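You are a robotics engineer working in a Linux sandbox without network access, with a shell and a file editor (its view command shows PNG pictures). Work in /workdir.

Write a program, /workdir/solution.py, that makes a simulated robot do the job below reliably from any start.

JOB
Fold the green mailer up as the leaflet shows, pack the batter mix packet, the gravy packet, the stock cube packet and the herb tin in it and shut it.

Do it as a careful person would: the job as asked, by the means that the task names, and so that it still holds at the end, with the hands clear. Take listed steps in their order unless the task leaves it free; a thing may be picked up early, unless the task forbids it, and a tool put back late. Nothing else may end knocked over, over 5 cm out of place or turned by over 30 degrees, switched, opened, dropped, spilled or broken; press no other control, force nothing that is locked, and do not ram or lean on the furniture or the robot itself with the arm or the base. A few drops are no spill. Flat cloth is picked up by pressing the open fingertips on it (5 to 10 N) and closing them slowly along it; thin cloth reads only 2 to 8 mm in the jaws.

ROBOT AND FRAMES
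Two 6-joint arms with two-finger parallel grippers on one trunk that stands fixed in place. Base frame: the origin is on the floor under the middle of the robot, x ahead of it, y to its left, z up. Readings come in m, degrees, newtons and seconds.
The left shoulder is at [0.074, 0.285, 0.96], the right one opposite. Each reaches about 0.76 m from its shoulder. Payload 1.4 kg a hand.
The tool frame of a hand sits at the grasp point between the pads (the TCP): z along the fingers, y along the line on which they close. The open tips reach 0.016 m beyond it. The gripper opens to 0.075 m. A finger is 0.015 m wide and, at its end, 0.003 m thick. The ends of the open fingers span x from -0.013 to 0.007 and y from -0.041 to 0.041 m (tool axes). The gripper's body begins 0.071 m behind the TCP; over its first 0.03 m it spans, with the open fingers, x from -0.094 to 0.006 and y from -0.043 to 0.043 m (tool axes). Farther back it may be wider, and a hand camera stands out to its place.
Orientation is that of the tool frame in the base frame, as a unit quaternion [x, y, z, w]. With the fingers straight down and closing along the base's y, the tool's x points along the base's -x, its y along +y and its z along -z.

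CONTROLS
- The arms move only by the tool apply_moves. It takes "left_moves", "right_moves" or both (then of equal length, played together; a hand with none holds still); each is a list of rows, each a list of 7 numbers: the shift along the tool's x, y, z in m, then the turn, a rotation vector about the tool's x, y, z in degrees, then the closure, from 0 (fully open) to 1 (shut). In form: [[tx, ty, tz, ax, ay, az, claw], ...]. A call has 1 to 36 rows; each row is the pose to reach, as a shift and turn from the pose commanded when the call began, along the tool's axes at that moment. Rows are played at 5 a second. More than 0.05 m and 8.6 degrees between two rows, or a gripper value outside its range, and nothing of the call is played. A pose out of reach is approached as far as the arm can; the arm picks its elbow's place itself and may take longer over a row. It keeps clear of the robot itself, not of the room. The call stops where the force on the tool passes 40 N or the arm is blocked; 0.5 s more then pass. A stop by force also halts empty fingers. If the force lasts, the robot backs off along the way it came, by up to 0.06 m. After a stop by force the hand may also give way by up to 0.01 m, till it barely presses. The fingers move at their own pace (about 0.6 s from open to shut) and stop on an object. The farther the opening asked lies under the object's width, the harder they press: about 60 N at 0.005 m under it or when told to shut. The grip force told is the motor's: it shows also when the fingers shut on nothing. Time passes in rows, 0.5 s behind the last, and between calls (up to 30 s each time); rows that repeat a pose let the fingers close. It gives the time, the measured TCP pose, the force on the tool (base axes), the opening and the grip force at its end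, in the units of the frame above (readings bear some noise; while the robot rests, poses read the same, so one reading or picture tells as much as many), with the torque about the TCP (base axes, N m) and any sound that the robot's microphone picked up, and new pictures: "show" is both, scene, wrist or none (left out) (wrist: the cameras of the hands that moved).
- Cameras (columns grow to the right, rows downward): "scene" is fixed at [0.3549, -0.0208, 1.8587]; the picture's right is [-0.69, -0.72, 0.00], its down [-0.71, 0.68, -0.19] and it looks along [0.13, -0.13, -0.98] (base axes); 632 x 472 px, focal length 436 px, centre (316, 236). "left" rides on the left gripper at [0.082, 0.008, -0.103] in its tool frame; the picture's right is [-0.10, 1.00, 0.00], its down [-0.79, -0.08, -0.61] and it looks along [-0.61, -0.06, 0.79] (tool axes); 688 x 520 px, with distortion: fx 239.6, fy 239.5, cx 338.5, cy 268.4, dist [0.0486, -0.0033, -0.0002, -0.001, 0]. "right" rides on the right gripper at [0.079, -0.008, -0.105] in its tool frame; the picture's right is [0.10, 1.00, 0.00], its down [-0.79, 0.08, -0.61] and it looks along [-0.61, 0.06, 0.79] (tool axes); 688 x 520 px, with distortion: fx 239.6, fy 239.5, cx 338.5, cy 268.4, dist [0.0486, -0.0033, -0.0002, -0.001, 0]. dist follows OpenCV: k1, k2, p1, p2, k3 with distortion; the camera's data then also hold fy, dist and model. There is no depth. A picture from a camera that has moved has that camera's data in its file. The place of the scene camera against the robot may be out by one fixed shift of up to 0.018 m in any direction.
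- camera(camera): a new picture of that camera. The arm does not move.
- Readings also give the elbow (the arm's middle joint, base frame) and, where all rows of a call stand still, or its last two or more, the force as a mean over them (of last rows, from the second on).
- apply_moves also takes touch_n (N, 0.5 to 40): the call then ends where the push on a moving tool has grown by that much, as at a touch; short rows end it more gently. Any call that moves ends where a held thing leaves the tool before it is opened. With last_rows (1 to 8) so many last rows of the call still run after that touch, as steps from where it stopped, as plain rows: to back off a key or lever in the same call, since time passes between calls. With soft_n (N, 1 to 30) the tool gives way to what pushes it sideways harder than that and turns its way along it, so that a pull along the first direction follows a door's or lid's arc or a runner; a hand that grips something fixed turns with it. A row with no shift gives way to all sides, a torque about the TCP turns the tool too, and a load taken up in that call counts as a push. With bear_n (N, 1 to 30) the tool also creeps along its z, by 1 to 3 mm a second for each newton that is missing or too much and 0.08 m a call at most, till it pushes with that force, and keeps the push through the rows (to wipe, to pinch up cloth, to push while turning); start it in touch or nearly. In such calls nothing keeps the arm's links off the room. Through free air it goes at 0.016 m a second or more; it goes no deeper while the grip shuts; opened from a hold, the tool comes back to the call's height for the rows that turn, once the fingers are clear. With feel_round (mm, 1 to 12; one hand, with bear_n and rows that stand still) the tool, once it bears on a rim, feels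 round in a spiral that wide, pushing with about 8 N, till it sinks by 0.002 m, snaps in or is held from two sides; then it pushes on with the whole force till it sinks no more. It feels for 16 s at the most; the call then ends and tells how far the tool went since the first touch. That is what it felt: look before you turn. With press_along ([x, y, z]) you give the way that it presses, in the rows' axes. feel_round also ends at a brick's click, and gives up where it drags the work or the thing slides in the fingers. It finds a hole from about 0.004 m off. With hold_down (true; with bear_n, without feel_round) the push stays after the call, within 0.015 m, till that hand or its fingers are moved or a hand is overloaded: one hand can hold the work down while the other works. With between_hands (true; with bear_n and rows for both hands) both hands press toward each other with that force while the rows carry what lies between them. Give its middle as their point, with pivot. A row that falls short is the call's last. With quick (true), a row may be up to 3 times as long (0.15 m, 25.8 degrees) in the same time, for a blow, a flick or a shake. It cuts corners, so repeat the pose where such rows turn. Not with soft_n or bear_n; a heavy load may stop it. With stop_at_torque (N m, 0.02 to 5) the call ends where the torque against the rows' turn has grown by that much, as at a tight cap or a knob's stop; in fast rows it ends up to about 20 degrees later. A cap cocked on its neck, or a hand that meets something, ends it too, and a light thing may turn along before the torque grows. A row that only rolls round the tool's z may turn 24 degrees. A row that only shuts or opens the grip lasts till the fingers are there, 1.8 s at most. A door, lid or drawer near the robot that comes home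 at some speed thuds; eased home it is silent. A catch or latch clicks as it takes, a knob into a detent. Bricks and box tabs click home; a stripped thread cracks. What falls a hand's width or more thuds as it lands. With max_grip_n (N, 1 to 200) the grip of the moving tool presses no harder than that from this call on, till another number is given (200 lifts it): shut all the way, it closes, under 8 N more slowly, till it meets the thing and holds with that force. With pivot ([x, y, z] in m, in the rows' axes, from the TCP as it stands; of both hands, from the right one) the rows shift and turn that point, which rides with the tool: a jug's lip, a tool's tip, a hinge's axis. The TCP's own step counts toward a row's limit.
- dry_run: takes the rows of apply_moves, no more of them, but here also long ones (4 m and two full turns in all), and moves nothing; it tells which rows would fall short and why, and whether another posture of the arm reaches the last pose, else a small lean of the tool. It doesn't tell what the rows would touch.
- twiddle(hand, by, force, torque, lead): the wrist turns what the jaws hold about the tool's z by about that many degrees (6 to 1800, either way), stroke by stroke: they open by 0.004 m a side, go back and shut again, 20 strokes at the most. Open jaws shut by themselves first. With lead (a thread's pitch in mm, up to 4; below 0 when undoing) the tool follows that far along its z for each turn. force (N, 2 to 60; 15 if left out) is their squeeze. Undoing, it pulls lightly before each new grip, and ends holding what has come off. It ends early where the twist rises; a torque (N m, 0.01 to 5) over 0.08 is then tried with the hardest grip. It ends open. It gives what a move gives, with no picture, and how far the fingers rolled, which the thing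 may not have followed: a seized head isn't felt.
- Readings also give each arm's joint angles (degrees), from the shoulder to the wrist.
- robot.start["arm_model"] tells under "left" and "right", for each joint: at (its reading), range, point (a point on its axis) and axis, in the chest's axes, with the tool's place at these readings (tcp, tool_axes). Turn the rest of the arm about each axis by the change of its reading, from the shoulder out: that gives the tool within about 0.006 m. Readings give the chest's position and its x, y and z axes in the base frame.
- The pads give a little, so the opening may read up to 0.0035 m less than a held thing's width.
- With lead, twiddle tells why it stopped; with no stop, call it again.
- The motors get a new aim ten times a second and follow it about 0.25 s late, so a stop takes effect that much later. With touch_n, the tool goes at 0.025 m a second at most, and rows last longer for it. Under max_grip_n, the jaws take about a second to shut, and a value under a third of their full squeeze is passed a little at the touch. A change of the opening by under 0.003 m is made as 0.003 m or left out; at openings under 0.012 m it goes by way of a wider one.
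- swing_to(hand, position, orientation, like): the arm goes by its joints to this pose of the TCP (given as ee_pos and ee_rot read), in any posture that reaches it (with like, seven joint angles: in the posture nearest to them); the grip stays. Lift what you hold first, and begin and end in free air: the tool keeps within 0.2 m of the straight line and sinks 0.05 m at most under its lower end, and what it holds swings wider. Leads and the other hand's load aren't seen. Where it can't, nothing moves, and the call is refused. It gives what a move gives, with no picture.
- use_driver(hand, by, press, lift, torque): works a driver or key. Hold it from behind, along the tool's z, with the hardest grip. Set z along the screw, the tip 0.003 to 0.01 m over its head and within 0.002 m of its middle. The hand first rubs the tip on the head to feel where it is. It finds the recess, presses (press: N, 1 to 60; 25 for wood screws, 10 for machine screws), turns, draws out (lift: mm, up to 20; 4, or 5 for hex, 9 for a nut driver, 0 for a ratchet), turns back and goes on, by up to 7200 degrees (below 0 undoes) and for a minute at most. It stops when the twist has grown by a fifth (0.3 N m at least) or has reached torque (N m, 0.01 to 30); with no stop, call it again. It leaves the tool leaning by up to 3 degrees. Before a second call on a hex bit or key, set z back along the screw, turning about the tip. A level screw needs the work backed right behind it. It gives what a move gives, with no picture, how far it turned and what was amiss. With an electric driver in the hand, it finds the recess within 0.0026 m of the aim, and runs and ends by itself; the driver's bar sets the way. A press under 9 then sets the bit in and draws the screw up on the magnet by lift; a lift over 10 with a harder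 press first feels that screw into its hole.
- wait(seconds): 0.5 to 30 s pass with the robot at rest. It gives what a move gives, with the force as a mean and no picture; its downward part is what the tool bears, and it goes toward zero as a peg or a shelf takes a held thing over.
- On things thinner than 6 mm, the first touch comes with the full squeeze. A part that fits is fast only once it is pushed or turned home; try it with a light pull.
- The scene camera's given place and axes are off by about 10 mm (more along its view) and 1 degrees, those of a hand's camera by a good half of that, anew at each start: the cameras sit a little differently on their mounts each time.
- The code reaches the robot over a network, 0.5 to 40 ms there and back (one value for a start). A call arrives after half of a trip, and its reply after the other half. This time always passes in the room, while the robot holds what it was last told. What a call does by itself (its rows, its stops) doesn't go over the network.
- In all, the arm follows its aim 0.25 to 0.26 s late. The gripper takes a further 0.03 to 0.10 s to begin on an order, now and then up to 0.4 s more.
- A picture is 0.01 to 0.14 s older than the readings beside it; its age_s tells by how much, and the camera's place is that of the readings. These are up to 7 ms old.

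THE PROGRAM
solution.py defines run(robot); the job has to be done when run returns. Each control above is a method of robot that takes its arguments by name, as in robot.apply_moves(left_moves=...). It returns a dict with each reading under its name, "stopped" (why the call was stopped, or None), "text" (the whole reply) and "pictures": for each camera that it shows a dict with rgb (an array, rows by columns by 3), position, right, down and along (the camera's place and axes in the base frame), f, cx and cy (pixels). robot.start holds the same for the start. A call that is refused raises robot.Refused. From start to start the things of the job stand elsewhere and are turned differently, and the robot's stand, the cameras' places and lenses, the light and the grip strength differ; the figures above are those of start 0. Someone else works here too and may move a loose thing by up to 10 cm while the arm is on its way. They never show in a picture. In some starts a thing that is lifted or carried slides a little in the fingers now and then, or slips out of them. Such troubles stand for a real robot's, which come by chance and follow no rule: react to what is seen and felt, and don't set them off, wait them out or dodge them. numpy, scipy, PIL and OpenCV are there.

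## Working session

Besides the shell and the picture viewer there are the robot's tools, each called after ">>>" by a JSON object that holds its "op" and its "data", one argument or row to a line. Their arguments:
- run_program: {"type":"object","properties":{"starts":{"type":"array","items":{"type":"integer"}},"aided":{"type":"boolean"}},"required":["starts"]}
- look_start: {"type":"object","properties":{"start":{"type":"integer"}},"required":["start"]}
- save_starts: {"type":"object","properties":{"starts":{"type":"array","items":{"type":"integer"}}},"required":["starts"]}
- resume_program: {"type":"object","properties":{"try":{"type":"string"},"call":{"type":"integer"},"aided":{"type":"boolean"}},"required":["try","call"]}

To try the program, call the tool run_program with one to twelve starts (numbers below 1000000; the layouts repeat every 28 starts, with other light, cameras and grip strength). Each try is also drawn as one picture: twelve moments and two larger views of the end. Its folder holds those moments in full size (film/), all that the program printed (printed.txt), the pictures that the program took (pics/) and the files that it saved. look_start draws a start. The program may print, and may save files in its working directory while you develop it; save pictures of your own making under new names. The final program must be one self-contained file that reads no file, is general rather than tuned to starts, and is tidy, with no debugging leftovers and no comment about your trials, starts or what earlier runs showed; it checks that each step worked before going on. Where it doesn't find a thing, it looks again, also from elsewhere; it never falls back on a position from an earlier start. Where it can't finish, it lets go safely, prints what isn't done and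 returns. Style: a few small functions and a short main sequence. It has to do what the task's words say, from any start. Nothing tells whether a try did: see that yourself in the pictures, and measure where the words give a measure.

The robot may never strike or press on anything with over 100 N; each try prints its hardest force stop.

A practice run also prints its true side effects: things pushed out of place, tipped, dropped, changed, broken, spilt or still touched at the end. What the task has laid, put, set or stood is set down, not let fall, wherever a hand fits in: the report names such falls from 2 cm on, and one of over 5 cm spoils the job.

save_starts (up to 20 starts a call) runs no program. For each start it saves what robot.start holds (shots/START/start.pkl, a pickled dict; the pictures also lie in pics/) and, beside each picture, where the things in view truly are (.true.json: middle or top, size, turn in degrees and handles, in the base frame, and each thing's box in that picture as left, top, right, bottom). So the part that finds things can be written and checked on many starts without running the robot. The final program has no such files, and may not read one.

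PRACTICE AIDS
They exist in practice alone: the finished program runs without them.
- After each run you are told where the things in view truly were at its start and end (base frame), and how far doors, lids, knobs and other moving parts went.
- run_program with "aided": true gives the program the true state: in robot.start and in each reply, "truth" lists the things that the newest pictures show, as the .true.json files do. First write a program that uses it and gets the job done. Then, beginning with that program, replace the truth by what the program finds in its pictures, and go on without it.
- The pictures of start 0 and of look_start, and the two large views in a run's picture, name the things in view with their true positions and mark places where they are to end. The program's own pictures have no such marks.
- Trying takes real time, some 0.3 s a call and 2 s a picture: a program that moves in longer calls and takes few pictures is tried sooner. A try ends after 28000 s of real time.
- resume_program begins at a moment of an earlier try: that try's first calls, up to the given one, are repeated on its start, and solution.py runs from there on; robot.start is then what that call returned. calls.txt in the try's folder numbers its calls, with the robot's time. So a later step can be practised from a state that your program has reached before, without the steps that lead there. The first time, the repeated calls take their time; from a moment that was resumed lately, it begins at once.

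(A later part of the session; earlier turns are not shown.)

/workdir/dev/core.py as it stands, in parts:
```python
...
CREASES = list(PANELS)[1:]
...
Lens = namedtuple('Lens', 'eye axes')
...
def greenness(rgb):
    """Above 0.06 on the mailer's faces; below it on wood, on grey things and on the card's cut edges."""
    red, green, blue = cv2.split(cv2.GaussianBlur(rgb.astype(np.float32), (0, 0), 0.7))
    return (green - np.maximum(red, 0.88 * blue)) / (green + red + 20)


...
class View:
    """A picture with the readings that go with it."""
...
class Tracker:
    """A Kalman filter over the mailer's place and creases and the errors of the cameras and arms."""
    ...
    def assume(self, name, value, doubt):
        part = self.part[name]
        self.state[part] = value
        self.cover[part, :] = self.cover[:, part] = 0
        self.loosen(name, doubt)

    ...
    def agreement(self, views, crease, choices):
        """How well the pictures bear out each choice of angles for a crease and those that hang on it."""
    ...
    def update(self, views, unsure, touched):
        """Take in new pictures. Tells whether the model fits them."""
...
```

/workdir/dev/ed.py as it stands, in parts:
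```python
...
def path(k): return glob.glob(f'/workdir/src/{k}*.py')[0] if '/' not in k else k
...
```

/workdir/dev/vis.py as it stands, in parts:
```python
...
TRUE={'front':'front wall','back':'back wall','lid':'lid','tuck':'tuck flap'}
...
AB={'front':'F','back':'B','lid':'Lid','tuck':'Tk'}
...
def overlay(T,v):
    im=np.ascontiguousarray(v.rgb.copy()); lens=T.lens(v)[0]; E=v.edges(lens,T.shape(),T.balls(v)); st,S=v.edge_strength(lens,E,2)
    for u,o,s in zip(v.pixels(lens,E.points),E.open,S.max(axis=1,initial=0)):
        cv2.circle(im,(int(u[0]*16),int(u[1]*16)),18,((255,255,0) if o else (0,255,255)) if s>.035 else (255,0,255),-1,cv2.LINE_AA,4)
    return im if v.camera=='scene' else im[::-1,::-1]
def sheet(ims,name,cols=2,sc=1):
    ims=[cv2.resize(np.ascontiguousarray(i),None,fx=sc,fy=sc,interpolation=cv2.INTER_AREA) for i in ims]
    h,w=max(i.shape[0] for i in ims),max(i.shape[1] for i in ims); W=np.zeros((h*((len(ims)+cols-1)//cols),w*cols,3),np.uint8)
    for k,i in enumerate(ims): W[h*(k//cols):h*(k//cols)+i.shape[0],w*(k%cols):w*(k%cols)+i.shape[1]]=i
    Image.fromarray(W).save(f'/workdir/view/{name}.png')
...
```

```bash
cd /workdir; cut -c1-190 runs/072_start21/log.txt | sed -n '1,139p'
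```

```text
#172 more | l(-29 -18.1 33.3) e(1 3 3) r(1 0 0) F(-1 -4 16) g75 | M(0 3 1 y-1 t0) F=150 LFe=-37.7 RFe=-37.7 LT=-0.2 RT=-0.2  
#173 wait | l(-29 -15.9 29.2) e(1 5 -1) r(1 0 0) F(0 -3 9) g75 | r(43 27.8 -1.7) e(3 -2 -5) r(-1 0 0) F(1 -1 23) g0 | M(0 3 1 y-1 t0) F=155.4 LFe=-59.5 RFe=-59.5 LT=-0.2 RT=-0.2  
#174 back | l(-32 -92.9 100.5) e(-2 -1 -1) r(0 0 0) F(-1 1 0) g75 | M(0 3 1 y-1 t0) F=91.1 LFe=-29.9 RFe=-29.9 RT=-0.2 RI=0.9  
#175 release | r(67 10.8 115.4) e(-3 1 2) r(0 1 0) F(-2 2 -1) g0 | M(0 3 1 y-1 t0) F=91.1 LFe=-29.9 RFe=-29.9 LT=-0.2 RT=-0.2 RI=0.9  
#176  | l(-60 -20.6 158.0) e(0 -1 -2) r(0 0 0) F(-1 -2 0) g75 | M(0 0 1 y0 t0) F=91.1 LFe=-29.9 RFe=-29.9 RT=-0.2 RI=0.9  
#177 both | l(-60 -21.9 158.0) e(0 -2 -2) r(-1 0 0) F(0 -1 -1) g75 | r(68 8.5 114.9) e(-2 0 2) r(0 1 0) F(-3 1 0) g0 | M(0 0 1 y0 t0) F=91.1 LFe=-29.9 RFe=-29.9 RT=-0.2 RI=0.9  
#178  | r(220 -37.7 148.6) e(0 2 -1) r(0 0 -1) F(0 1 0) g0 | M(0 0 1 y0 t0) F=91.1 LFe=-29.9 RFe=-29.9 LT=-0.2 RT=-0.2 RI=0.9  
#179 jump | l(-88 208.8 99.8) e(0 1 8) r(2 1 -3) F(0 -3 -1) g75 | M(0 0 1 y0 t0) LW=4.4 RFe=-29.9 RT=-0.2 RI=0.9  
#180 over | l(-87 205.1 21.5) e(1 -3 -2) r(-1 0 -1) F(-1 0 0) g75 | M(0 0 1 y0 t0) LW=4.4 RFe=-29.9 RT=-0.2 RI=0.9  
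#181 low | l(-87 206.4 11.0) e(1 -2 -1) r(0 0 -1) F(0 1 1) g75 | M(0 0 1 y0 t0) LW=4.4 RFe=-29.9 RT=-0.2 RI=0.9  
#182 settle | l(-87 207.1 11.1) e(1 -1 -1) r(0 0 0) F(-1 1 1) g75 | M(0 0 1 y0 t0) LW=4.4 RFe=-29.9 RT=-0.2 RI=0.9  
#183 settle | l(-88 207.7 10.8) e(0 0 -1) r(0 0 0) F(0 -2 1) g75 | M(0 0 1 y0 t0) LW=4.4 RFe=-29.9 RT=-0.2 RI=0.9  
#184 down | l(-88 209.3 5.2) e(0 1 2) r(0 0 0) F(0 0 2) g75 | M(0 0 1 y0 t0) LW=4.4 RFe=-29.9 RT=-0.2 RI=0.9  
#185 press | l(-107 207.3 1.4) e(-2 -1 -1) r(0 1 0) F(3 -3 18) g75 | M(0 0 2 y0 t0) LW=4.4 RFe=-29.9 RT=-0.3 RI=0.8  
#186 close | l(-109 208.6 1.3) e(-4 1 -1) r(-1 1 1) F(-1 -4 18) g53 | M(-3 1 2 y1 t0) LW=4.4 RFe=-29.9 RT=-0.3 RI=0.8  
#187 lat | l(-99 208.1 1.9) e(-11 0 0) r(0 1 1) F(-6 -2 22) g53 | M(-3 1 2 y1 t0) LW=4.7 RFe=-29.9 RT=-0.3 RI=0.8  
#188 rot24.0 | l(-96 209.2 2.5) e(-8 1 1) r(0 1 0) F(-6 -1 16) g52 | M(-3 1 2 y1 t0) LW=32.2 RFe=-29.9 RT=-0.3 RI=0.8  
#189 rot48 | l(-97 209.9 5.3) e(-9 2 3) r(0 1 0) F(-6 -2 16) g52 | M(-3 1 2 y1 t0) LW=56.7 RFe=-29.9 RT=-0.3 RI=0.8  
#190 open | l(-103 209.7 13.2) e(-15 2 11) r(0 3 1) F(-8 -2 18) g73 | M(-3 1 2 y1 t0) LW=24.5 RFe=-29.9 RT=-0.3 RI=0.8  
#191 unload | l(-105 211.0 16.9) e(-17 3 15) r(1 5 1) F(0 2 6) g74 | M(-3 1 2 y1 t0) LW=24.5 RFe=-29.9 RT=-0.3 RI=0.8  
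#192 up | l(-101 208.4 33.0) e(-3 0 1) r(0 0 0) F(1 4 -2) g75 | M(-1 -2 2 y1 t0) LW=24.5 RFe=-29.9 RT=-0.3 RI=0.8  
#193 up | l(-101 204.3 77.4) e(-3 -4 -5) r(-1 0 0) F(0 0 -2) g75 | M(-1 -2 2 y1 t0) LW=24.5 RFe=-29.9 RT=-0.3 RI=0.8  
#194 both | l(-99 207.3 79.6) e(-1 -1 -2) r(0 0 0) F(0 -1 -2) g75 | r(222 -36.4 148.5) e(2 4 -2) r(0 0 0) F(-2 2 -1) g0 | M(0 0 2 y1 t0) LW=24.5 RFe=-29.9 RT=-0.3 RI=0.8  
#195 jump | l(-182 157.5 62.0) e(-17 -13 -38) r(-5 4 2) F(-2 2 -2) g75 | M(0 0 2 y1 t0) LW=24.5 RFe=-29.9 LT=-0.2 RT=-0.3 LI=0.9 RI=0.8  
#196 goto | l(-169 168.7 87.1) e(-4 -1 -13) r(-1 1 1) F(-2 1 0) g75 | M(0 0 2 y1 t0) LW=24.5 RFe=-29.9 LT=-0.2 RT=-0.3 LI=0.9 RI=0.8  
#197 jump | r(79 -36.0 106.7) e(-6 -11 4) r(-3 2 -3) F(2 -2 0) g0 | M(0 0 2 y1 t0) F=90.9 LW=24.5 RFe=-29.9 LT=-0.2 RT=-0.3 RI=0.8  
#198 goto | r(83 -30.5 106.5) e(-2 -5 3) r(0 1 0) F(1 -2 1) g0 | M(0 0 2 y1 t0) F=90.9 LW=24.5 RFe=-29.9 LT=-0.2 RT=-0.3 RI=0.8  
#199 over | r(86 -33.7 14.4) e(1 -9 -1) r(-1 0 0) F(0 0 0) g0 | M(0 0 2 y1 t0) F=90.9 LW=24.5 RFe=-29.9 LT=-0.2 RT=-0.3 RI=0.8  
#200 hold | r(87 -35.9 3.5) e(2 -11 1) r(-2 -1 0) F(2 -3 24) g0 | M(0 0 1 y1 t0) F=90.9 LW=24.5 RFe=-29.9 LT=-0.2 RT=-0.3 RI=0.8  
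#201  | l(-168 167.0 13.6) e(-3 -3 -6) r(-1 1 0) F(0 0 1) g75 | M(0 0 1 y1 t0) F=90.9 LW=24.5 RFe=-29.9 LT=-0.2 RT=-0.3 RI=0.8  
#204 down | l(-162 175.6 3.3) e(-2 1 -1) r(0 0 0) F(1 -1 0) g75 | M(0 0 1 y1 t0) F=90.9 LW=24.5 RFe=-29.9 RT=-0.3 RI=0.8  
#207 under | l(-110 211.8 3.7) e(-2 0 0) r(0 0 0) F(1 -3 1) g75 | M(0 0 1 y1 t0) F=90.9 LW=27.3 RFe=-29.9 RT=-0.3 RI=0.8  
#211 arc | l(-107 128.8 138.1) e(-2 3 3) r(2 0 0) F(-3 5 -2) g75 | M(0 0 5 y1 t2) F=90.9 Lid=8.5 LW=47.2 RFe=-29.9 RO=1.9 RI=0.8  
#212 wait | l(-107 128.6 138.2) e(-2 3 3) r(2 0 0) F(-3 4 -2) g75 | r(87 -35.9 3.8) e(2 -11 1) r(-2 -1 0) F(2 -2 25) g0 | M(0 0 5 y1 t2) F=90.9 Lid=8.2 LW=47.2 RFe=-29.9 RO=1.9 RI=0.8  
#213 back | l(-105 199.9 49.0) e(0 -3 -4) r(-1 0 0) F(-2 3 -1) g75 | M(0 0 1 y1 t0) F=90.9 Lid=0.3 LW=25.6 RFe=-29.9 RO=0.6 RI=0.8  
#214 out | l(-186 180.7 51.3) e(-1 -2 -1) r(-1 0 0) F(1 -3 1) g47 | M(0 0 1 y1 t0) F=90.9 B=24.8 Lid=0.3 LW=25.4 RFe=-29.9 RO=0.6 RI=0.8  
#215 pre | l(-174 182.7 17.8) e(1 -3 0) r(0 0 0) F(1 -1 0) g17 | M(0 0 1 y1 t0) F=90.9 B=24.8 LW=25.4 RFe=-29.9 RO=0.6 LT=-0.2 RI=0.7  
#218 in | l(-82 186.8 14.5) e(-4 1 -3) r(0 1 1) F(-2 -1 -1) g0 | M(2 4 1 y-1 t0) F=90.8 B=23.5 Lid=-0.2 LW=44.3 RFe=-29.9 RO=0.6 RI=0.7  
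#223 arc | l(-79 49.5 133.1) e(-1 10 13) r(3 -2 1) F(-3 4 4) g0 | M(-3 -4 1 y3 t0) F=90.8 Lid=2.8 Tuck=-1.3 LW=25.6 RFe=-29.9 RBe=-1.4 RO=0.8 RT=0.2 RI=0.7  
#224 wait | l(-79 49.1 132.9) e(-1 10 13) r(3 -2 1) F(-4 6 3) g0 | r(86 -36.1 3.5) e(1 -11 0) r(-2 0 0) F(2 -2 23) g0 | M(-3 -4 1 y3 t0) F=90.8 Lid=2.4 Tuck=-1.3 LW=25.6 RFe=-29.9 RBe=-1.4 R
#225 back | l(-80 150.9 86.2) e(-2 0 -2) r(0 0 0) F(-1 0 0) g0 | M(-3 -4 1 y3 t0) F=90.8 B=61.8 Lid=2.4 LW=27.4 RFe=-29.9 RBe=-1.4 RO=0.8 RT=0.2 RI=0.7  
#226 release | r(100 -27.1 74.5) e(-5 -2 2) r(0 1 0) F(-2 1 0) g0 | M(1 -9 1 y5 t0) F=90.7 B=59.3 Lid=2 LW=27.2 RFe=-29.9 RBe=-1.4 RO=0.5 RT=0.2 RI=0.7  
#227 jump | r(167 -18.7 91.4) e(4 6 -12) r(3 -2 4) F(-2 1 0) g0 | M(1 -1 1 y5 t0) B=58.9 Lid=2 Tuck=-1.3 LW=27.1 RFe=-29.9 RBe=-1.4 RO=0.4 RT=0.2 RI=0.7  
#228 goto | r(164 -20.0 93.6) e(1 5 -9) r(1 -1 0) F(-1 1 -1) g0 | M(1 -2 1 y5 t0) B=58.7 Lid=1.9 Tuck=-1.3 LW=27.1 RFe=-29.9 RBe=-1.4 RO=0.4 RT=0.2 RI=0.7  
#229 over | r(166 -27.0 10.1) e(3 -2 -5) r(0 -1 0) F(1 1 0) g0 | M(2 -2 2 y5 t0) B=58.4 Lid=1.9 Tuck=-1.3 LW=27 RFe=-29.9 RBe=-1.4 RO=0.3 RT=0.2 RI=0.7  
#230 hold | r(168 -28.3 -0.4) e(5 -3 -3) r(-1 -1 0) F(1 0 20) g0 | M(2 -3 2 y5 t0) B=58.4 Lid=1.9 Tuck=-1.3 LW=27 RFe=-29.9 RBe=-1.4 RT=0.4 RI=0.7  
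#233 arc100 | l(-79 48.4 123.1) e(-1 3 2) r(1 0 0) F(-1 3 0) g0 | M(0 -11 2 y8 t0) B=92.4 Lid=2.9 Tuck=-1.2 LW=25.7 RFe=-29.9 RBe=-1.5 RT=0.5 RI=0.7  
#236 arc139 | l(-79 -25.1 81.8) e(-1 -1 0) r(0 0 0) F(-2 2 1) g0 | M(-2 -18 2 y10 t0) Lid=3.4 LW=25.7 RFe=-29.9 RBe=-1.4 RT=0.5 RI=0.7  
#237 wait | l(-79 -24.9 81.2) e(-1 -1 0) r(0 0 0) F(-1 3 0) g0 | r(167 -29.0 -0.0) e(4 -4 -3) r(-1 0 0) F(1 1 19) g0 | M(-2 -18 2 y10 t0) Lid=3.4 LW=25.7 RFe=-29.9 RBe=-1.4 RT=0.5 RI=0.7  
#238 back | l(-81 88.5 117.6) e(-3 -3 -3) r(-1 0 0) F(1 -3 0) g0 | M(-2 -18 2 y10 t0) B=73.7 Lid=1.4 Tuck=-1.2 LW=25.7 RFe=-29.9 RBe=-1.4 RT=0.5 RI=0.7  
#239 out | l(-189 89.1 138.5) e(-1 -2 -2) r(0 -1 0) F(-1 1 -1) g0 | M(-2 -18 2 y10 t0) F=90.7 Lid=1.1 LW=25.7 RFe=-29.9 RBe=-1.4 RT=0.5 RI=0.7  
#240 release | r(164 -23.9 92.0) e(1 1 -1) r(0 0 0) F(-1 1 0) g0 | M(-2 -18 2 y10 t0) F=90.7 Lid=1.1 LW=25.7 RFe=-29.9 RBe=-1.4 RT=0.5 RI=0.7  
#241  | l(-169 -10.7 169.4) e(1 -1 -1) r(0 0 0) F(-1 2 0) g0 | r(201 -40.4 146.8) e(1 0 -3) r(-1 0 0) F(-1 1 0) g0 | M(0 0 2 y0 t0) LW=25.7 LFe=-29.9 RFe=-29.9 LT=-0.5 RT=0.5 LI=0.5 RI=0.7  
#242 both | l(-169 -11.0 169.1) e(1 -1 -1) r(0 0 0) F(0 1 0) g0 | r(201 -40.3 146.7) e(1 0 -3) r(0 0 0) F(-1 -1 0) g0 | M(0 0 2 y0 t0) LW=25.7 LFe=-29.9 RFe=-29.9 LT=-0.5 RT=0.5 LI=0.5 RI=0.
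#243 jump | l(-84 -71.3 133.2) e(1 -5 2) r(-4 -1 4) F(0 1 0) g0 | M(0 0 2 y0 t0) F=90.7 LW=25.7 LFe=-29.9 RFe=-29.9 LT=-0.5 RT=0.5 RI=0.7  
#244 goto | l(-84 -65.8 132.6) e(1 0 1) r(-1 -1 1) F(0 1 0) g38 | M(0 0 2 y0 t0) F=90.7 LW=25.7 LFe=-29.9 RFe=-29.9 LT=-0.5 RT=0.5 RI=0.7  
#247 down | l(-85 -60.7 41.5) e(0 5 0) r(1 0 0) F(0 0 0) g38 | M(0 0 2 y0 t0) F=90.7 B=70.1 LFe=-29.9 RFe=-29.9 LT=-0.5 RT=0.5 LI=0.5 RI=0.7  
#248 close | l(-85 -62.2 41.0) e(0 4 -1) r(1 0 0) F(-1 0 5) g3 | M(-1 4 2 y-1 t0) F=90.7 B=68.7 LFe=-14.1 RFe=-29.9 LT=-0.5 RT=0.5 LI=0.5 RI=0.7  
#249 set | l(-86 -64.1 40.2) e(-1 4 -1) r(1 0 0) F(-3 1 4) g3 | M(-1 4 1 y-1 t0) F=87.8 LFe=-13.9 RFe=-29.9 LT=-0.5 RT=0.5 LI=0.5 RI=0.7  
#254 carry | l(-83 -84.0 42.0) e(2 -16 1) r(-4 -1 0) F(1 -4 14) g3 | M(1 -19 3 y-0 t1) F=92.9 LFe=-12.4 RFe=-29.9 LO=0.8 LT=-0.5 RT=0.5 LI=0.5 RI=0.7  
#255 both | l(-83 -83.8 42.0) e(2 -16 1) r(-4 -1 0) F(0 -5 13) g3 | r(198 -37.5 146.7) e(1 0 -3) r(0 0 0) F(0 0 -1) g0 | M(1 -19 3 y-0 t1) F=92.9 LFe=-12.4 RFe=-29.9 LO=0.8 LT=-0.5 RT=0.5 LI
#256 goto | r(176 -98.6 114.2) e(2 0 -2) r(0 0 0) F(-1 1 0) g0 | M(0 1 3 y-0 t1) F=92.9 LFe=-12.4 RFe=-29.9 LO=0.8 LT=-0.5 RT=0.5 LI=0.5 RI=0.7  
#257 pre | r(140 -103.2 22.3) e(6 -5 -5) r(-1 -1 0) F(2 -1 0) g0 | M(0 1 3 y-0 t1) F=92.9 LFe=-12.3 RFe=-24.4 LO=0.8 LT=-0.4 RT=0.5 LI=0.5 RI=0.7  
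#260 ear90 | r(117 -22.4 20.2) e(18 -1 -3) r(-1 -3 -1) F(6 -2 2) g0 | M(-4 8 1 y2 t0) F=92 LFe=-8.7 RFe=81.3 RBe=-1.4 LO=0.6 LT=-0.4 RT=0.5 LI=0.5 RI=0.7  
#262 ear | r(63 -36.4 26.5) e(-6 4 2) r(1 1 0) F(3 0 0) g0 | M(-3 7 2 y1 t0) F=92.1 LFe=-10 RFe=160.4 RBe=-1.4 LO=0.6 LT=-0.4 RT=0.5 LI=0.5 RI=0.7  
#263 wait | l(-85 -60.5 41.6) e(1 -12 0) r(-3 0 1) F(0 -5 13) g3 | r(63 -36.4 26.4) e(-6 4 2) r(1 1 0) F(2 -1 1) g0 | M(-3 6 2 y1 t0) F=92.1 LFe=-10.4 RFe=159.7 RBe=-1.4 LO=0.6 LT=-0.4 RT=0.
#264 back | r(147 -23.0 91.7) e(-2 2 0) r(1 1 0) F(0 0 0) g0 | M(-2 6 2 y1 t0) F=92.1 LFe=-10.9 RFe=106.7 RBe=-1.4 LO=0.6 LT=-0.4 RT=0.5 LI=0.5 RI=0.7  
#265 both | l(-85 -60.4 41.8) e(1 -12 0) r(-3 0 0) F(-1 -4 12) g3 | r(149 -24.5 91.5) e(0 1 0) r(1 0 0) F(-2 0 -1) g0 | M(-2 6 2 y1 t0) F=92.1 LFe=-11 RFe=106.1 RBe=-1.4 LO=0.6 LT=-0.4 RT=0.
#266 jump | r(225 124.6 94.9) e(15 10 -5) r(5 -2 2) F(0 -3 0) g0 | M(0 0 2 y-1 t0) F=92 LFe=-11 RBe=-1.4 LO=0.6 LT=-0.4 RT=0.5 LI=0.5 RI=0.7  
#267 goto | r(215 116.6 102.5) e(5 2 3) r(2 -1 0) F(1 -4 0) g0 | M(0 0 2 y-1 t0) F=91.9 LFe=-11.1 RBe=-1.4 LO=0.6 LT=-0.4 RT=0.5 LI=0.5 RI=0.7  
#268 pre | r(146 119.2 23.7) e(0 -3 0) r(-1 0 1) F(-1 1 1) g0 | M(0 0 2 y-1 t0) F=91.9 LFe=-11.1 RBe=-1.4 LO=0.6 LT=-0.4 RT=0.5 LI=0.5 RI=0.7  
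#271 ear90 | r(103 27.1 35.0) e(0 -3 -3) r(0 -1 1) F(-1 1 0) g0 | M(0 0 2 y-1 t0) F=91.9 LFe=-11.4 RFe=92.6 RBe=99.2 LO=0.6 LT=-0.4 RT=0.5 RI=0.7  
#274 ear | r(68 57.5 30.3) e(1 1 0) r(0 0 -1) F(2 -2 1) g0 | M(0 0 2 y-1 t0) F=91.9 B=61.2 LFe=-11.4 RFe=92.6 RBe=155.1 LO=0.6 LT=-0.4 RT=0.5  
#275 wait | l(-84 -64.4 41.7) e(1 -11 0) r(-3 0 0) F(0 -4 13) g3 | r(68 57.5 30.4) e(1 1 0) r(0 0 -1) F(3 -2 2) g0 | M(0 1 2 y-1 t0) F=91.9 B=61.2 LFe=-11.4 RFe=92.6 RBe=155.1 LO=0.6 LT=-0.4
#276 back | r(125 0.7 112.0) e(-3 6 4) r(1 1 0) F(0 3 1) g0 | M(1 -0 2 y-1 t0) F=91.9 LFe=-12.2 RFe=90.3 RBe=89.8 LO=0.6 LT=-0.4 RT=0.5 LI=0.5  
#277  | r(201 -41.9 144.9) e(1 -2 -5) r(-1 0 -1) F(-1 0 -1) g0 | M(1 -0 2 y-1 t0) F=91.8 LFe=-12.2 RFe=90.3 LO=0.6 LT=-0.4 RT=0.5 LI=0.5 RI=0.7  
#278 both | l(-84 -64.1 41.7) e(1 -11 0) r(-3 0 0) F(-2 -4 14) g3 | r(202 -42.3 145.5) e(2 -2 -5) r(-1 -1 0) F(0 -1 -1) g0 | M(1 -0 2 y-1 t0) F=91.8 LFe=-12.2 RFe=90.3 LO=0.6 LT=-0.4 RT=0.5 
#279 unload | l(-84 -64.6 42.1) e(1 -11 1) r(-3 -1 0) F(1 -3 6) g3 | M(1 -0 2 y-1 t0) F=91.7 LFe=-12.2 RFe=90.3 LO=0.6 LT=-0.4 RT=0.5 LI=0.5 RI=0.7  
#280 open | l(-84 -65.7 42.2) e(1 -12 1) r(-3 -1 1) F(-1 1 1) g30 | M(1 -0 2 y-1 t0) F=91.5 LFe=-20.1 RFe=90.3 LO=0.6 LT=-0.4 RT=0.5 LI=0.5 RI=0.7  
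#281 up | l(-85 -54.7 132.5) e(0 -1 1) r(0 -1 0) F(1 0 -1) g30 | M(1 -0 2 y-1 t0) F=91.5 LW=25.6 LFe=-20.1 RFe=90.3 RBe=89.8 LO=0.6 LT=-0.4 RT=0.5 RI=0.7  
#282  | l(-168 -11.5 168.6) e(2 -1 -1) r(-1 0 0) F(2 -1 -1) g0 | M(1 -0 2 y-1 t0) LW=25.6 LFe=-20.1 RFe=90.3 RBe=89.8 LO=0.6 LT=-0.4 RT=0.5 LI=0.5 RI=0.7  
#283 goto | r(76 -68.5 127.9) e(3 -3 -4) r(0 0 0) F(1 -2 0) g38 | M(0 0 2 y-0 t0) F=91.5 LW=25.6 LFe=-20.1 RFe=90.3 RBe=89.8 LO=0.6 LT=-0.4 RT=0.5 LI=0.5  
#286 down | r(71 -64.3 40.3) e(-2 1 -1) r(0 0 0) F(0 1 1) g38 | M(0 0 2 y-0 t0) F=91.5 B=60 LW=25.6 LFe=-20.1 RFe=90.3 RBe=89.8 LT=-0.4 RT=0.5 RI=0.7  
#287 close | r(71 -64.3 39.5) e(-2 1 -2) r(0 0 0) F(-1 -1 1) g2 | M(0 4 2 y-0 t0) F=91.1 B=60.1 LW=25.6 LFe=-20.2 RFe=90.3 RBe=89.8 LT=-0.4 RT=0.5 RI=0.7  
#288 set | r(71 -67.3 39.4) e(-2 1 -2) r(0 0 0) F(-2 2 5) g2 | M(0 4 2 y-0 t0) F=87.8 B=60.1 LW=25.6 LFe=-20.2 RFe=90.3 RBe=89.8 LT=-0.4 RT=0.5 RI=0.7  
#289 both | l(-169 -14.2 168.8) e(2 -1 -1) r(-1 0 0) F(2 -2 0) g0 | r(71 -67.3 39.4) e(-2 1 -2) r(0 0 0) F(-2 1 4) g2 | M(0 4 2 y-0 t0) F=87.8 B=60.1 LW=25.6 LFe=-20.2 RFe=90.3 RBe=89.8 LT=-
#290 goto | l(-148 -100.8 122.9) e(0 0 0) r(0 0 0) F(0 1 0) g0 | M(0 0 2 y-0 t0) F=87.7 B=60.1 LFe=-20.2 RFe=90.3 RBe=89.8 LO=0.5 LT=-0.4 RT=0.5 RI=0.7  
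#291 pre | l(-134 -103.7 22.6) e(0 -3 -2) r(-1 0 0) F(0 0 0) g0 | M(0 0 2 y-0 t0) F=87.7 LFe=-19.2 RFe=90.3 RBe=89.8 LO=0.5 LT=-0.4 RT=0.5 LI=0.5 RI=0.7  
#294 ear90 | l(-102 -19.9 25.2) e(-2 4 -2) r(1 1 0) F(-1 0 0) g0 | M(0 0 2 y-0 t0) F=87.6 LFe=102.3 RFe=90.3 RBe=89.8 LO=0.5 LT=-0.4 RT=0.5 LI=0.5  
   GAP! 12
#296 ear | l(-67 -37.9 29.8) e(1 5 3) r(1 0 0) F(-1 2 -1) g0 | M(0 0 2 y-0 t0) F=87.6 B=60.1 LFe=150.4 RFe=90.3 RBe=89.8 LO=0.5 LT=-0.4 RT=0.5  
#297 wait | l(-67 -37.9 29.8) e(1 4 3) r(1 0 1) F(0 2 -1) g0 | r(71 -71.4 39.4) e(-2 0 -2) r(0 0 0) F(-1 1 5) g2 | M(0 0 2 y-0 t0) F=87.6 B=60.1 LFe=150.3 RFe=90.3 RBe=89.8 LO=0.4 LT=-0.4 RT
#298 back | l(-129 -28.0 100.4) e(4 -1 -1) r(1 0 0) F(0 -1 0) g0 | M(0 0 1 y-0 t0) F=87.5 LFe=87 RFe=90.3 RBe=89.8 LO=0.4 LT=-0.4 RT=0.5 LI=0.5  
#299 both | l(-128 -32.3 100.8) e(4 -5 0) r(0 0 0) F(0 0 -1) g0 | r(71 -71.5 39.4) e(-2 0 -2) r(0 0 0) F(-3 2 4) g2 | M(0 0 1 y-0 t0) F=87.5 LFe=87 RFe=90.3 RBe=89.8 LO=0.4 LT=-0.4 RT=0.5 LI
#300 jump | l(-215 111.9 97.1) e(-5 -3 -3) r(-3 2 3) F(1 -3 0) g0 | M(0 0 1 y-0 t0) F=87.5 LW=25.6 RFe=90.3 RBe=89.8 LT=-0.4 RT=0.5 LI=0.5 RI=0.7  
#301 goto | l(-212 113.1 102.3) e(-2 -2 2) r(0 1 1) F(2 -2 0) g0 | M(0 0 2 y-0 t0) F=87.5 LW=25.6 RFe=90.3 RBe=89.8 LT=-0.4 RT=0.5 LI=0.5 RI=0.7  
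#302 pre | l(-145 119.8 21.7) e(1 -2 -2) r(-1 -1 0) F(1 -3 0) g0 | M(0 0 1 y-0 t0) F=87.5 LW=25.6 RFe=90.3 RBe=89.8 LO=0.4 LT=-0.4 RT=0.5 LI=0.5  
#306 ear90 | l(-104 30.6 38.8) e(-1 1 1) r(0 0 0) F(-1 0 -2) g0 | M(-0 -1 2 y-0 t0) F=87.5 LW=25.6 LFe=87 RFe=90.3 LBe=98.1 RBe=89.8 LO=0.4 LT=-0.4 LI=0.5  
#309 ear | l(-70 64.6 35.8) e(-3 9 6) r(1 0 1) F(0 -2 2) g0 | M(0 0 1 y-0 t0) F=87.5 B=59.3 Lid=0.3 LW=25.6 LFe=87 RFe=90.3 LBe=160.7 LO=0.4 RT=0.5  
#310 wait | l(-70 64.6 35.8) e(-3 9 6) r(1 0 1) F(0 -2 0) g0 | r(71 -71.7 39.4) e(-2 0 -2) r(0 0 0) F(-2 2 5) g2 | M(0 0 1 y-0 t0) F=87.5 B=59.3 Lid=0.3 LW=25.6 LFe=87 RFe=90.3 LBe=160.7 LO=
#311 back | l(-130 -3.1 108.1) e(-2 2 0) r(1 0 0) F(1 0 0) g0 | M(0 0 1 y-0 t0) F=87.4 LW=25.6 LFe=87 RFe=90.3 LBe=93.3 RBe=89.8 LO=0.4 LT=-0.4 RT=0.5  
#312 both | l(-127 -9.3 105.4) e(1 -4 -3) r(-1 0 0) F(0 1 -2) g0 | r(71 -71.8 39.4) e(-2 0 -2) r(0 0 0) F(-2 2 4) g2 | M(0 0 1 y-0 t0) F=87.4 LFe=87 RFe=90.3 LBe=93.3 RBe=89.8 LO=0.4 LT=-0.4
#313 jump | l(-92 5.7 105.1) e(10 -8 -10) r(-2 -5 1) F(0 0 -1) g0 | M(0 0 1 y-0 t0) F=87.4 LW=25.6 LFe=87 RFe=90.3 LBe=93.3 RBe=89.8 LO=0.4 LT=-0.4 RT=0.5  
#314 goto | l(-101 6.5 105.0) e(1 -7 -11) r(-2 -1 0) F(0 0 -2) g34 | M(0 0 1 y-0 t0) F=87.4 LW=25.6 LFe=87 RFe=90.3 LBe=93.3 RBe=89.8 LO=0.4 LT=-0.4 RT=0.5  
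#317 down | l(-103 46.8 48.1) e(0 3 2) r(1 0 0) F(0 -2 1) g34 | M(0 0 2 y-0 t0) F=87.4 B=59.3 LW=25.6 LFe=87 RFe=90.3 LBe=93.3 LO=0.4 LT=-0.4 RT=0.5  
#318 close | l(-104 48.8 49.1) e(-2 5 3) r(1 0 0) F(-1 -1 0) g3 | M(0 0 2 y-0 t0) F=87.4 B=59.6 LW=25.6 LFe=87 RFe=90.3 LBe=90 LO=0.4 LT=-0.4 RT=0.5  
#319 raise | l(-104 46.9 47.7) e(-2 9 6) r(2 0 0) F(0 -3 11) g3 | M(0 0 1 y-0 t0) F=87.3 B=60.6 LW=25.6 LFe=87 RFe=90.3 LBe=89.9 LO=0.4 LT=-0.4 RT=0.5  
#320 raise | l(-103 25.9 32.6) e(-1 -6 -4) r(-1 0 0) F(0 0 4) g3 | M(0 0 1 y-0 t0) F=87.3 LW=25.6 LFe=87 RFe=90.3 LBe=89.6 RBe=89.8 LO=0.4 LT=-0.4 LI=0.5  
#321 raise | l(-104 22.4 28.4) e(-1 -4 -2) r(-1 0 0) F(-1 0 6) g3 | M(0 0 1 y-0 t0) F=87.3 LW=19.2 LFe=87 RFe=90.3 LBe=89.7 RBe=89.8 LO=0.4 LT=-0.4 LI=0.5  
#322 raise | l(-103 22.5 28.3) e(-1 -4 -2) r(-1 0 0) F(0 0 9) g3 | M(0 0 1 y-0 t0) F=87.4 LW=18.9 LFe=87.1 RFe=90.3 LBe=89.8 RBe=89.8 LO=0.4 LT=-0.4 LI=0.5  
#323 set | l(-104 21.1 27.4) e(-1 -5 -3) r(-1 0 0) F(-2 -1 20) g2 | M(0 0 1 y-0 t0) F=87.4 LW=18.9 LFe=87.5 RFe=90.3 LBe=89.8 RBe=89.8 LO=0.4 LT=-0.4 LI=0.5  
#324 unload | r(70 -70.9 40.8) e(-3 1 -1) r(1 0 0) F(-4 3 -1) g2 | M(0 0 1 y-0 t0) F=87.4 LW=18.9 LFe=87.5 RFe=90.3 LBe=89.8 RBe=89.8 LO=0.4 LT=-0.4 LI=0.5  
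#325 open | r(71 -71.0 40.7) e(-2 1 -1) r(1 0 0) F(-2 2 -1) g30 | M(0 0 1 y-0 t0) F=87.4 LW=18.9 LFe=87.5 RFe=90.3 LBe=89.8 RBe=89.8 LO=0.4 LT=-0.4 LI=0.5  
#326 up | r(75 -72.9 127.6) e(2 -1 -4) r(0 0 0) F(0 0 -1) g30 | M(0 0 1 y-0 t0) F=87.4 B=89.4 LW=18.9 LFe=87.5 RFe=90.3 LBe=89.8 LO=0.4 LT=-0.4 LI=0.5  
#327  | r(220 -16.5 146.3) e(0 3 -4) r(0 -1 0) F(-1 2 -1) g0 | M(0 0 1 y-0 t0) F=87.4 B=89.4 Lid=-0.7 LW=18.9 LFe=87.5 LBe=89.9 LO=0.4 LT=-0.4 LI=0.5  
#328 both | l(-104 21.2 27.4) e(-1 -5 -3) r(-1 0 0) F(-1 -2 21) g2 | r(220 -16.6 146.5) e(0 3 -4) r(0 -1 0) F(-1 3 0) g0 | M(0 0 1 y-0 t0) F=87.4 B=89.4 Lid=-0.7 LW=18.9 LFe=87.5 LBe=89.9 LO
#329 goto | r(261 -11.1 87.6) e(-1 -1 -2) r(-1 0 0) F(1 -2 0) g0 | M(0 0 1 y-0 t0) F=87.4 B=89.4 LW=18.9 LFe=87.5 LBe=89.9 LO=0.4 LT=-0.4 RT=0.5 LI=0.5 RI=0.7  
#330 over | r(262 -10.9 13.1) e(2 -1 -1) r(0 0 0) F(0 1 1) g0 | M(0 0 1 y-0 t0) B=89.4 LW=18.9 LFe=87.5 LBe=89.9 LO=0.4 LT=-0.4 RT=0.5 LI=0.5 RI=0.7  
#333 down | r(261 -10.3 -0.8) e(1 0 -1) r(0 0 0) F(1 2 5) g0 | M(0 0 1 y-0 t0) B=89.4 LW=18.9 LFe=87.5 LBe=89.9 LO=0.4 LT=-0.4 RT=0.5 LI=0.5 RI=0.7  
#334 in | l(-102 21.6 27.9) e(1 -4 -3) r(-1 0 0) F(-5 -1 21) g2 | r(241 -10.9 0.2) e(-5 -1 1) r(0 1 0) F(7 -2 4) g0 | M(0 0 1 y-0 t0) B=89.4 LW=18.9 LFe=87.9 LBe=90.4 LO=0.4 LT=-0.4 RT=0.5 L
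#335 lift10 | l(-102 21.4 27.8) e(1 -5 -3) r(-1 0 0) F(-6 -1 21) g2 | r(237 -10.1 26.0) e(-2 0 3) r(0 0 0) F(7 -1 0) g0 | M(0 0 1 y-0 t0) B=89.4 LW=18.9 LFe=88 LBe=90.5 LO=0.4 RO=2.3 LT=-0.4
#336 lift25 | l(-102 21.5 27.8) e(0 -5 -3) r(-1 0 0) F(-4 -1 21) g2 | r(222 -10.2 59.1) e(-6 0 3) r(0 1 0) F(4 0 1) g0 | M(0 0 1 y-0 t0) B=89.4 LW=18.9 LFe=88 LBe=90.6 LO=0.4 RO=8.7 LT=-0.4 
#337 lift42 | l(-103 21.2 27.6) e(0 -5 -3) r(-1 0 0) F(-2 -2 23) g2 | r(201 -10.1 90.6) e(-5 0 1) r(0 1 0) F(2 0 -1) g0 | M(0 0 1 y-0 t0) B=89.4 LW=18.9 LFe=88 LBe=90.5 LO=0.4 RO=25.1 LT=-0.
#340 under | r(206 -11.4 81.3) e(9 1 -2) r(0 -2 -1) F(3 1 2) g0 | M(0 0 1 y-0 t0) B=89.3 LW=18.9 LFe=88 LBe=90.5 LO=0.4 RO=21.7 LT=-0.4 RT=23.9 LI=0.5 RI=12.7  
#344 roll4 | r(155 -10.1 105.0) e(-3 1 1) r(0 1 0) F(3 -1 1) g11 | M(0 0 1 y-0 t0) LW=18.9 LFe=88 RFe=90.3 LBe=90.4 LO=0.4 RO=50.5 LT=-0.4 RT=32 RI=9  
#348 roll8 | r(112 -11.7 100.6) e(3 -4 -2) r(-1 -1 0) F(2 -1 2) g40 | M(0 0 1 y-0 t0) LFe=88 RFe=90.3 LBe=90.4 RBe=89.8 LO=0.4 RO=87.5 LT=-0.4 RT=26.2 RI=5.9  
#350 roll10 | r(98 -10.8 81.5) e(0 -5 -5) r(-1 0 0) F(3 -2 3) g56 | M(0 0 1 y-0 t0) LFe=88 RFe=90.3 LBe=90.4 RBe=90.2 LO=0.4 RO=90.4 LT=-0.4 RT=52.8 RI=11.6  
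#352 roll12 | r(96 -10.6 62.8) e(4 -4 -4) r(-1 -1 0) F(2 -2 3) g64 | M(0 0 1 y-0 t0) LFe=88 RFe=90.3 LBe=90.4 RBe=90.2 LO=0.4 RO=90.4 LT=-0.4 RT=83.7 RI=10.8  
#354 roll14 | r(95 -1.3 50.5) e(0 6 4) r(1 0 -1) F(1 -1 4) g64 | M(0 0 1 y-0 t0) LFe=87.9 RFe=90.2 LBe=90.4 RBe=90 LO=0.4 RO=89.4 LT=-0.4 RT=98.6 RI=14.8  
#355 roll15 | r(91 -1.0 44.6) e(-4 8 8) r(2 1 0) F(1 0 3) g64 | M(0 0 1 y-0 t0) LW=18.9 LFe=88 RFe=90.1 LBe=90.4 RBe=89.9 LO=0.4 RO=89.4 LT=-0.4 RT=98.7 RI=21.5  
#356 roll16 | r(101 -4.3 27.5) e(2 6 1) r(1 0 -1) F(1 -1 2) g59 | M(0 0 1 y-0 t0) LW=18.9 LFe=87.9 RFe=89.7 LBe=90.4 RBe=89.7 LO=0.4 RO=89.3 LT=-0.4 RT=98.5 RI=49.1  
#357 roll17 | r(104 -9.0 19.0) e(3 2 1) r(1 0 0) F(0 1 2) g47 | M(0 0 1 y-0 t0) LW=18.9 LFe=87.9 RFe=89.5 LBe=90.4 RBe=89.5 LO=0.4 RO=89.1 LT=-0.4 RT=98 RI=63.3  
#358 roll18 | r(99 -9.8 18.9) e(-5 2 3) r(0 1 0) F(-1 0 1) g33 | M(2 -0 2 y-0 t0) LW=18.9 LFe=87.5 RFe=89.5 LBe=90.1 RBe=89.5 LO=0.4 RO=89.1 LT=-0.4 RT=97.9 RI=63.4  
#359 roll19 | r(99 -8.8 18.7) e(-8 3 4) r(0 2 0) F(-1 0 2) g26 | M(3 1 1 y-0 t0) LW=18.9 LFe=87.1 RFe=89.5 LBe=89.8 RBe=89.5 LO=0.4 RO=89.1 LT=-0.4 RT=96.3 RI=65.6  
#360 squeeze | r(100 -8.5 19.1) e(-7 4 5) r(1 1 0) F(2 -1 7) g23 | M(3 1 1 y-0 t0) LW=18.9 LFe=87.1 RFe=89.6 LBe=89.8 RBe=89.6 LO=0.4 RO=89.5 LT=-0.4 RT=86.9 RI=78.2  
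#361 both | l(-101 21.3 27.1) e(2 -5 -4) r(-1 0 0) F(-2 -4 23) g2 | r(107 -8.1 18.8) e(-1 4 4) r(1 0 -1) F(-2 1 2) g9 | M(3 1 1 y-0 t0) F=87.4 LW=18.9 LFe=87.1 RFe=89.6 LBe=89.8 LO=0.4 RO=89
#362 unload | r(105 -8.5 19.5) e(-2 4 5) r(1 0 -1) F(1 -1 7) g9 | M(3 1 1 y-0 t0) F=87.4 LW=18.9 LFe=87.1 RFe=89.6 LBe=89.8 LO=0.4 RO=90 LT=-0.4 RT=71 LI=0.5 RI=109.1  
#363 open | r(105 -7.8 20.2) e(-2 4 6) r(1 0 -1) F(-1 -1 0) g38 | M(3 1 2 y-0 t0) F=87.4 LW=18.9 LFe=87.1 RFe=89.6 LBe=89.8 LO=0.4 RO=89.9 LT=-0.4 RT=69.4 LI=0.5 RI=109.3  
#364 both | l(-101 21.4 27.1) e(2 -5 -4) r(-1 0 0) F(-1 -3 21) g2 | r(105 -7.8 20.2) e(-2 4 6) r(1 0 -1) F(0 0 0) g38 | M(3 1 2 y-0 t0) F=87.4 LW=18.9 LFe=87.1 RFe=89.6 LBe=89.8 LO=0.4 RO=89
```

```bash
cd /workdir; cat > dev/sum.sh <<'E'
# usage: sum.sh RUN [regex]  -> compact view of the logs
for d in /workdir/runs/$1_start*; do echo "--- $d"; grep -E "^==|^EXC|   !#|LOOK s|$2^PACK" $d/log.txt | sed -E 's/ real=[0-9]+//; s/out of reach, approached as f/OOR/' | cut -c1-170; done
E
for s in 7 12; do echo "--- $s"; sed -n '/STEP fold the ears/,$p' runs/091_start$s/log.txt | grep -E "^==|^EXC|   !#|LOOK|e=1[0-9][0-9]" | cut -c1-170; done; echo; sed -n '1,/STEP fold the side/p' runs/091_start9/log.txt | grep -E "^==|^EXC|   !#|LOOK s" | cut -c1-150
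```

```text
--- 7
== #316 STEP fold the ears in t=447 real=607
== #316 fold_flaps right 0 t=447 real=607
#318 LOOK l 0.82 d(1 0 0) err(6 7 1)
#325 LOOK r 0.74 d(4 0 1) err(6 10 1)
#334 fold_flap r(66 -39 29) e(-3 3 2) F(1 0 1) g0 RFe=153 
#339 LOOK r 0.96 d(-5 1 0) err(3 5 1)
#348 fold_flap r(72 52 30) e(3 2 0) F(2 -3 0) g0 B=65 RBe=142 
#359 LOOK slr 0.92 at(401 177 -88) err(7 6 1) LFe~-1/-27 RFe~-1/82 RBe~84/81
== #359 fold_flaps right 1 t=510 real=733
#361 LOOK l 0.78 d(0 -1 0) err(7 6 1)
#368 LOOK r 0.90 d(4 -2 0) err(7 10 1)
#377 fold_flap r(67 -43 28) e(0 1 1) F(2 0 1) g0 RFe=155 
#388 LOOK slr 0.91 at(404 177 -88) err(8 6 1) LFe~-2/-27 RFe~-1/91
== #388 fold_flaps right 2 t=550 real=803
#390 LOOK l 0.80 d(0 -1 0) err(8 6 1)
#397 LOOK r 0.90 d(5 0 0) err(5 10 2)
#406 fold_flap r(62 -40 27) e(-4 6 0) F(-2 2 1) g0 RFe=156 
#417 LOOK slr 0.91 at(407 176 -89) err(7 5 1) LFe~-2/-27 RFe~-2/93
== #417 fold_flaps right 3 t=591 real=870
#419 LOOK l 0.80 d(0 -1 0) err(7 5 1)
#425 LOOK r 0.90 d(5 -1 0) err(5 11 1)
#434 fold_flap r(62 -43 27) e(-3 5 1) F(-1 2 0) g0 RFe=159 
#445 LOOK slr 0.91 at(408 176 -89) err(7 6 1) LFe~-2/-27 RFe~-2/95
EXC Unfinished("fold flaps didn't work") [('run', 1524), ('<lambda>', 1393), ('fold_on_both_sides', 1205)]
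--- 12
== #193 STEP fold the ears in t=288 real=403
== #193 fold_flaps right 0 t=288 real=403
#195 LOOK l 0.71 d(0 0 -1) err(1 6 0)
#201 LOOK r 0.74 d(5 1 0) err(-2 11 0)
#210 fold_flap r(69 -40 28) e(0 1 1) F(3 -2 1) g0 RFe=155 
#215 LOOK r 0.96 d(-7 0 3) err(-1 2 1)
#224 fold_flap r(72 50 27) e(3 1 -3) F(2 -3 0) g0 B=65 RBe=146 
#235 LOOK slr 0.85 at(369 243 -87) err(0 5 1) LFe~-1/-32 RFe~80/76 RBe~87/84
== #235 fold_flaps right 1 t=349 real=527
#237 LOOK l 0.78 d(0 0 -1) err(0 5 1)
#243 LOOK r 0.93 d(2 0 0) err(-1 7 1)
#252 fold_flap r(66 -42 28) e(-1 1 2) F(0 0 1) g0 RFe=157 
#263 LOOK slr 0.87 at(370 242 -88) err(1 4 0) LFe~-0/-31 RFe~-3/93
== #263 fold_flaps right 2 t=389 real=597
#265 LOOK l 0.80 d(0 0 -1) err(1 4 0)
#271 LOOK r 0.88 d(6 0 0) err(-2 11 1)
#280 fold_flap r(68 -44 25) e(2 2 -1) F(3 -1 0) g0 RFe=159 
#291 LOOK slr 0.87 at(372 242 -88) err(0 4 1) LFe~-0/-31 RFe~-2/95
== #291 fold_flaps right 3 t=428 real=667
#293 LOOK l 0.80 d(0 0 -1) err(0 5 1)
#299 LOOK r 0.88 d(5 1 0) err(-3 10 1)
#308 fold_flap r(67 -46 26) e(2 2 0) F(2 0 1) g0 RFe=163 
#319 LOOK slr 0.89 at(374 242 -89) err(0 5 0) LFe~-0/-31 RFe~-2/96
EXC Unfinished("fold flaps didn't work") [('run', 1524), ('<lambda>', 1393), ('fold_on_both_sides', 1205)]

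#5 LOOK slr 0.91 at(301 129 -74) err(-3 -4 0)
#10 LOOK slr 0.92 at(306 132 -74) err(2 -1 0)
#15 LOOK slr 0.91 at(309 132 -74) err(5 -1 0)
== #15 STEP fold the front and back walls t=24 real=27
== #15 slide_blank 0 t=24 real=27
#20 LOOK slr 0.89 at(309 131 -74) err(5 -2 0)
#42 LOOK slr 0.94 at(364 167 -84) err(5 -4 0)
== #42 slide_blank 1 t=56 real=73
#47 LOOK slr 0.94 at(364 166 -84) err(5 -5 0)
#66 LOOK slr 0.96 at(377 169 -86) err(5 -5 0)
== #66 fold_front 0 t=81 real=105
== #66 pinch_up front 0 t=81 real=105
#86 LOOK slr 0.94 at(384 168 -88) err(3 -6 0) F~10/10
#122 LOOK slr 0.78 at(388 171 -89) err(5 -6 -1) F~89/88 LFe~-0/-28 RFe~-1/-28
== #122 raise_back 0 t=171 real=230
== #122 lift_lid 0 t=171 real=230
== #122 pinch_up left wing 0 t=171 real=230
#142 LOOK slr 0.83 at(382 163 -91) err(5 -6 -1) LFe~-1/-28 LW~19/20 RFe~-1/-28
#172 LOOK slr 0.81 at(383 162 -91) err(6 -7 -1) B~27/27 LFe~-2/-28 RFe~-1/-28
#218 LOOK slr 0.79 at(363 165 -85) err(3 -6 -1) B~71/71 LFe~-1/-28 RFe~-2/-28
== #218 STEP fold the ears in t=309 real=429
== #218 carry_to_spot 0 t=309 real=429
#237 LOOK slr 0.79 at(382 179 -90) err(5 -7 -1) LFe~-1/-28 RFe~-2/-28
== #237 fold_flaps right 0 t=336 real=468
#279 LOOK slr 0.84 at(383 178 -91) err(6 -8 -1) LFe~-1/-24 RFe~91/88 RBe~87/84
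== #279 fold_flaps left 0 t=399 real=595
#321 LOOK slr 0.92 at(383 177 -91) err(5 -9 -1) LFe~88/90 LBe~85/86
== #321 STEP fold the side walls t=453 real=707
```

```bash
cd /workdir; cat >> dev/vis.py <<'E'
def load(run,n):
    "views, tracker (before the update), unsure, touched, true angles, truth"
    packed,td,unsure,touched,truth=pickle.load(open(glob.glob(f'/workdir/runs/{run}/v/{n}.pkl')[0],'rb')); views=[]
    for p in packed:
        v=View.__new__(View); v.__dict__.update(p); v.given=Lens(*p['given']); v.rgb=cv2.imdecode(p['rgb'],1); v.green=greenness(v.rgb); views.append(v)
    T=Tracker(); T.__dict__.update(td)
    return views,T,unsure,touched,{k:truth[n]['now'] for k,n in TRUE.items() if n in truth},truth
E
cat > /tmp/a.py <<'E'
import sys; sys.path.insert(0,'/workdir/dev')
from vis import *
views,T,unsure,touched,A,truth=load('091_start7',388)
T.assume('right front ear',90,8); T.update(views,[],touched)
print({AB[k]:(round(T[k][0]),round(A.get(k,0))) for k in CREASES})
an=list(range(-50,120,10))
for v in views: print(v.camera,T.agreement([v],'right front ear',[{'right front ear':a} for a in an]).round())
print(an)
sheet([overlay(T,v) for v in views],'a',2)
E
python3 /tmp/a.py
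```

```text
{'F': (88, 88), 'B': (61, 61), 'Lid': (0, 1), 'Tk': (-1, -1), 'LFe': (-2, -27), 'LBe': (0, 0), 'LW': (26, 25), 'LO': (-1, 0), 'LT': (0, 0), 'LI': (1, 0), 'RFe': (93, 91), 'RBe': (83, 81), 'RW': (0, 0), 'RO': (0, 0), 'RT': (1, 1), 'RI': (0, 0)}
scene [-8. -4. -2.  0.  2.  8.  6.  2.  1.  0.  0.  0.  0.  2.  7.  3.  1.]
left [ 0.  0.  0.  0.  0.  0.  0.  0.  0.  0.  0.  0.  0.  0.  0. -0. -0.]
right [-9. -8. -7. -5.  0. 10.  3.  1.  0. -0. -0.  2.  4.  5.  5.  7.  7.]
[-50, -40, -30, -20, -10, 0, 10, 20, 30, 40, 50, 60, 70, 80, 90, 100, 110]
```

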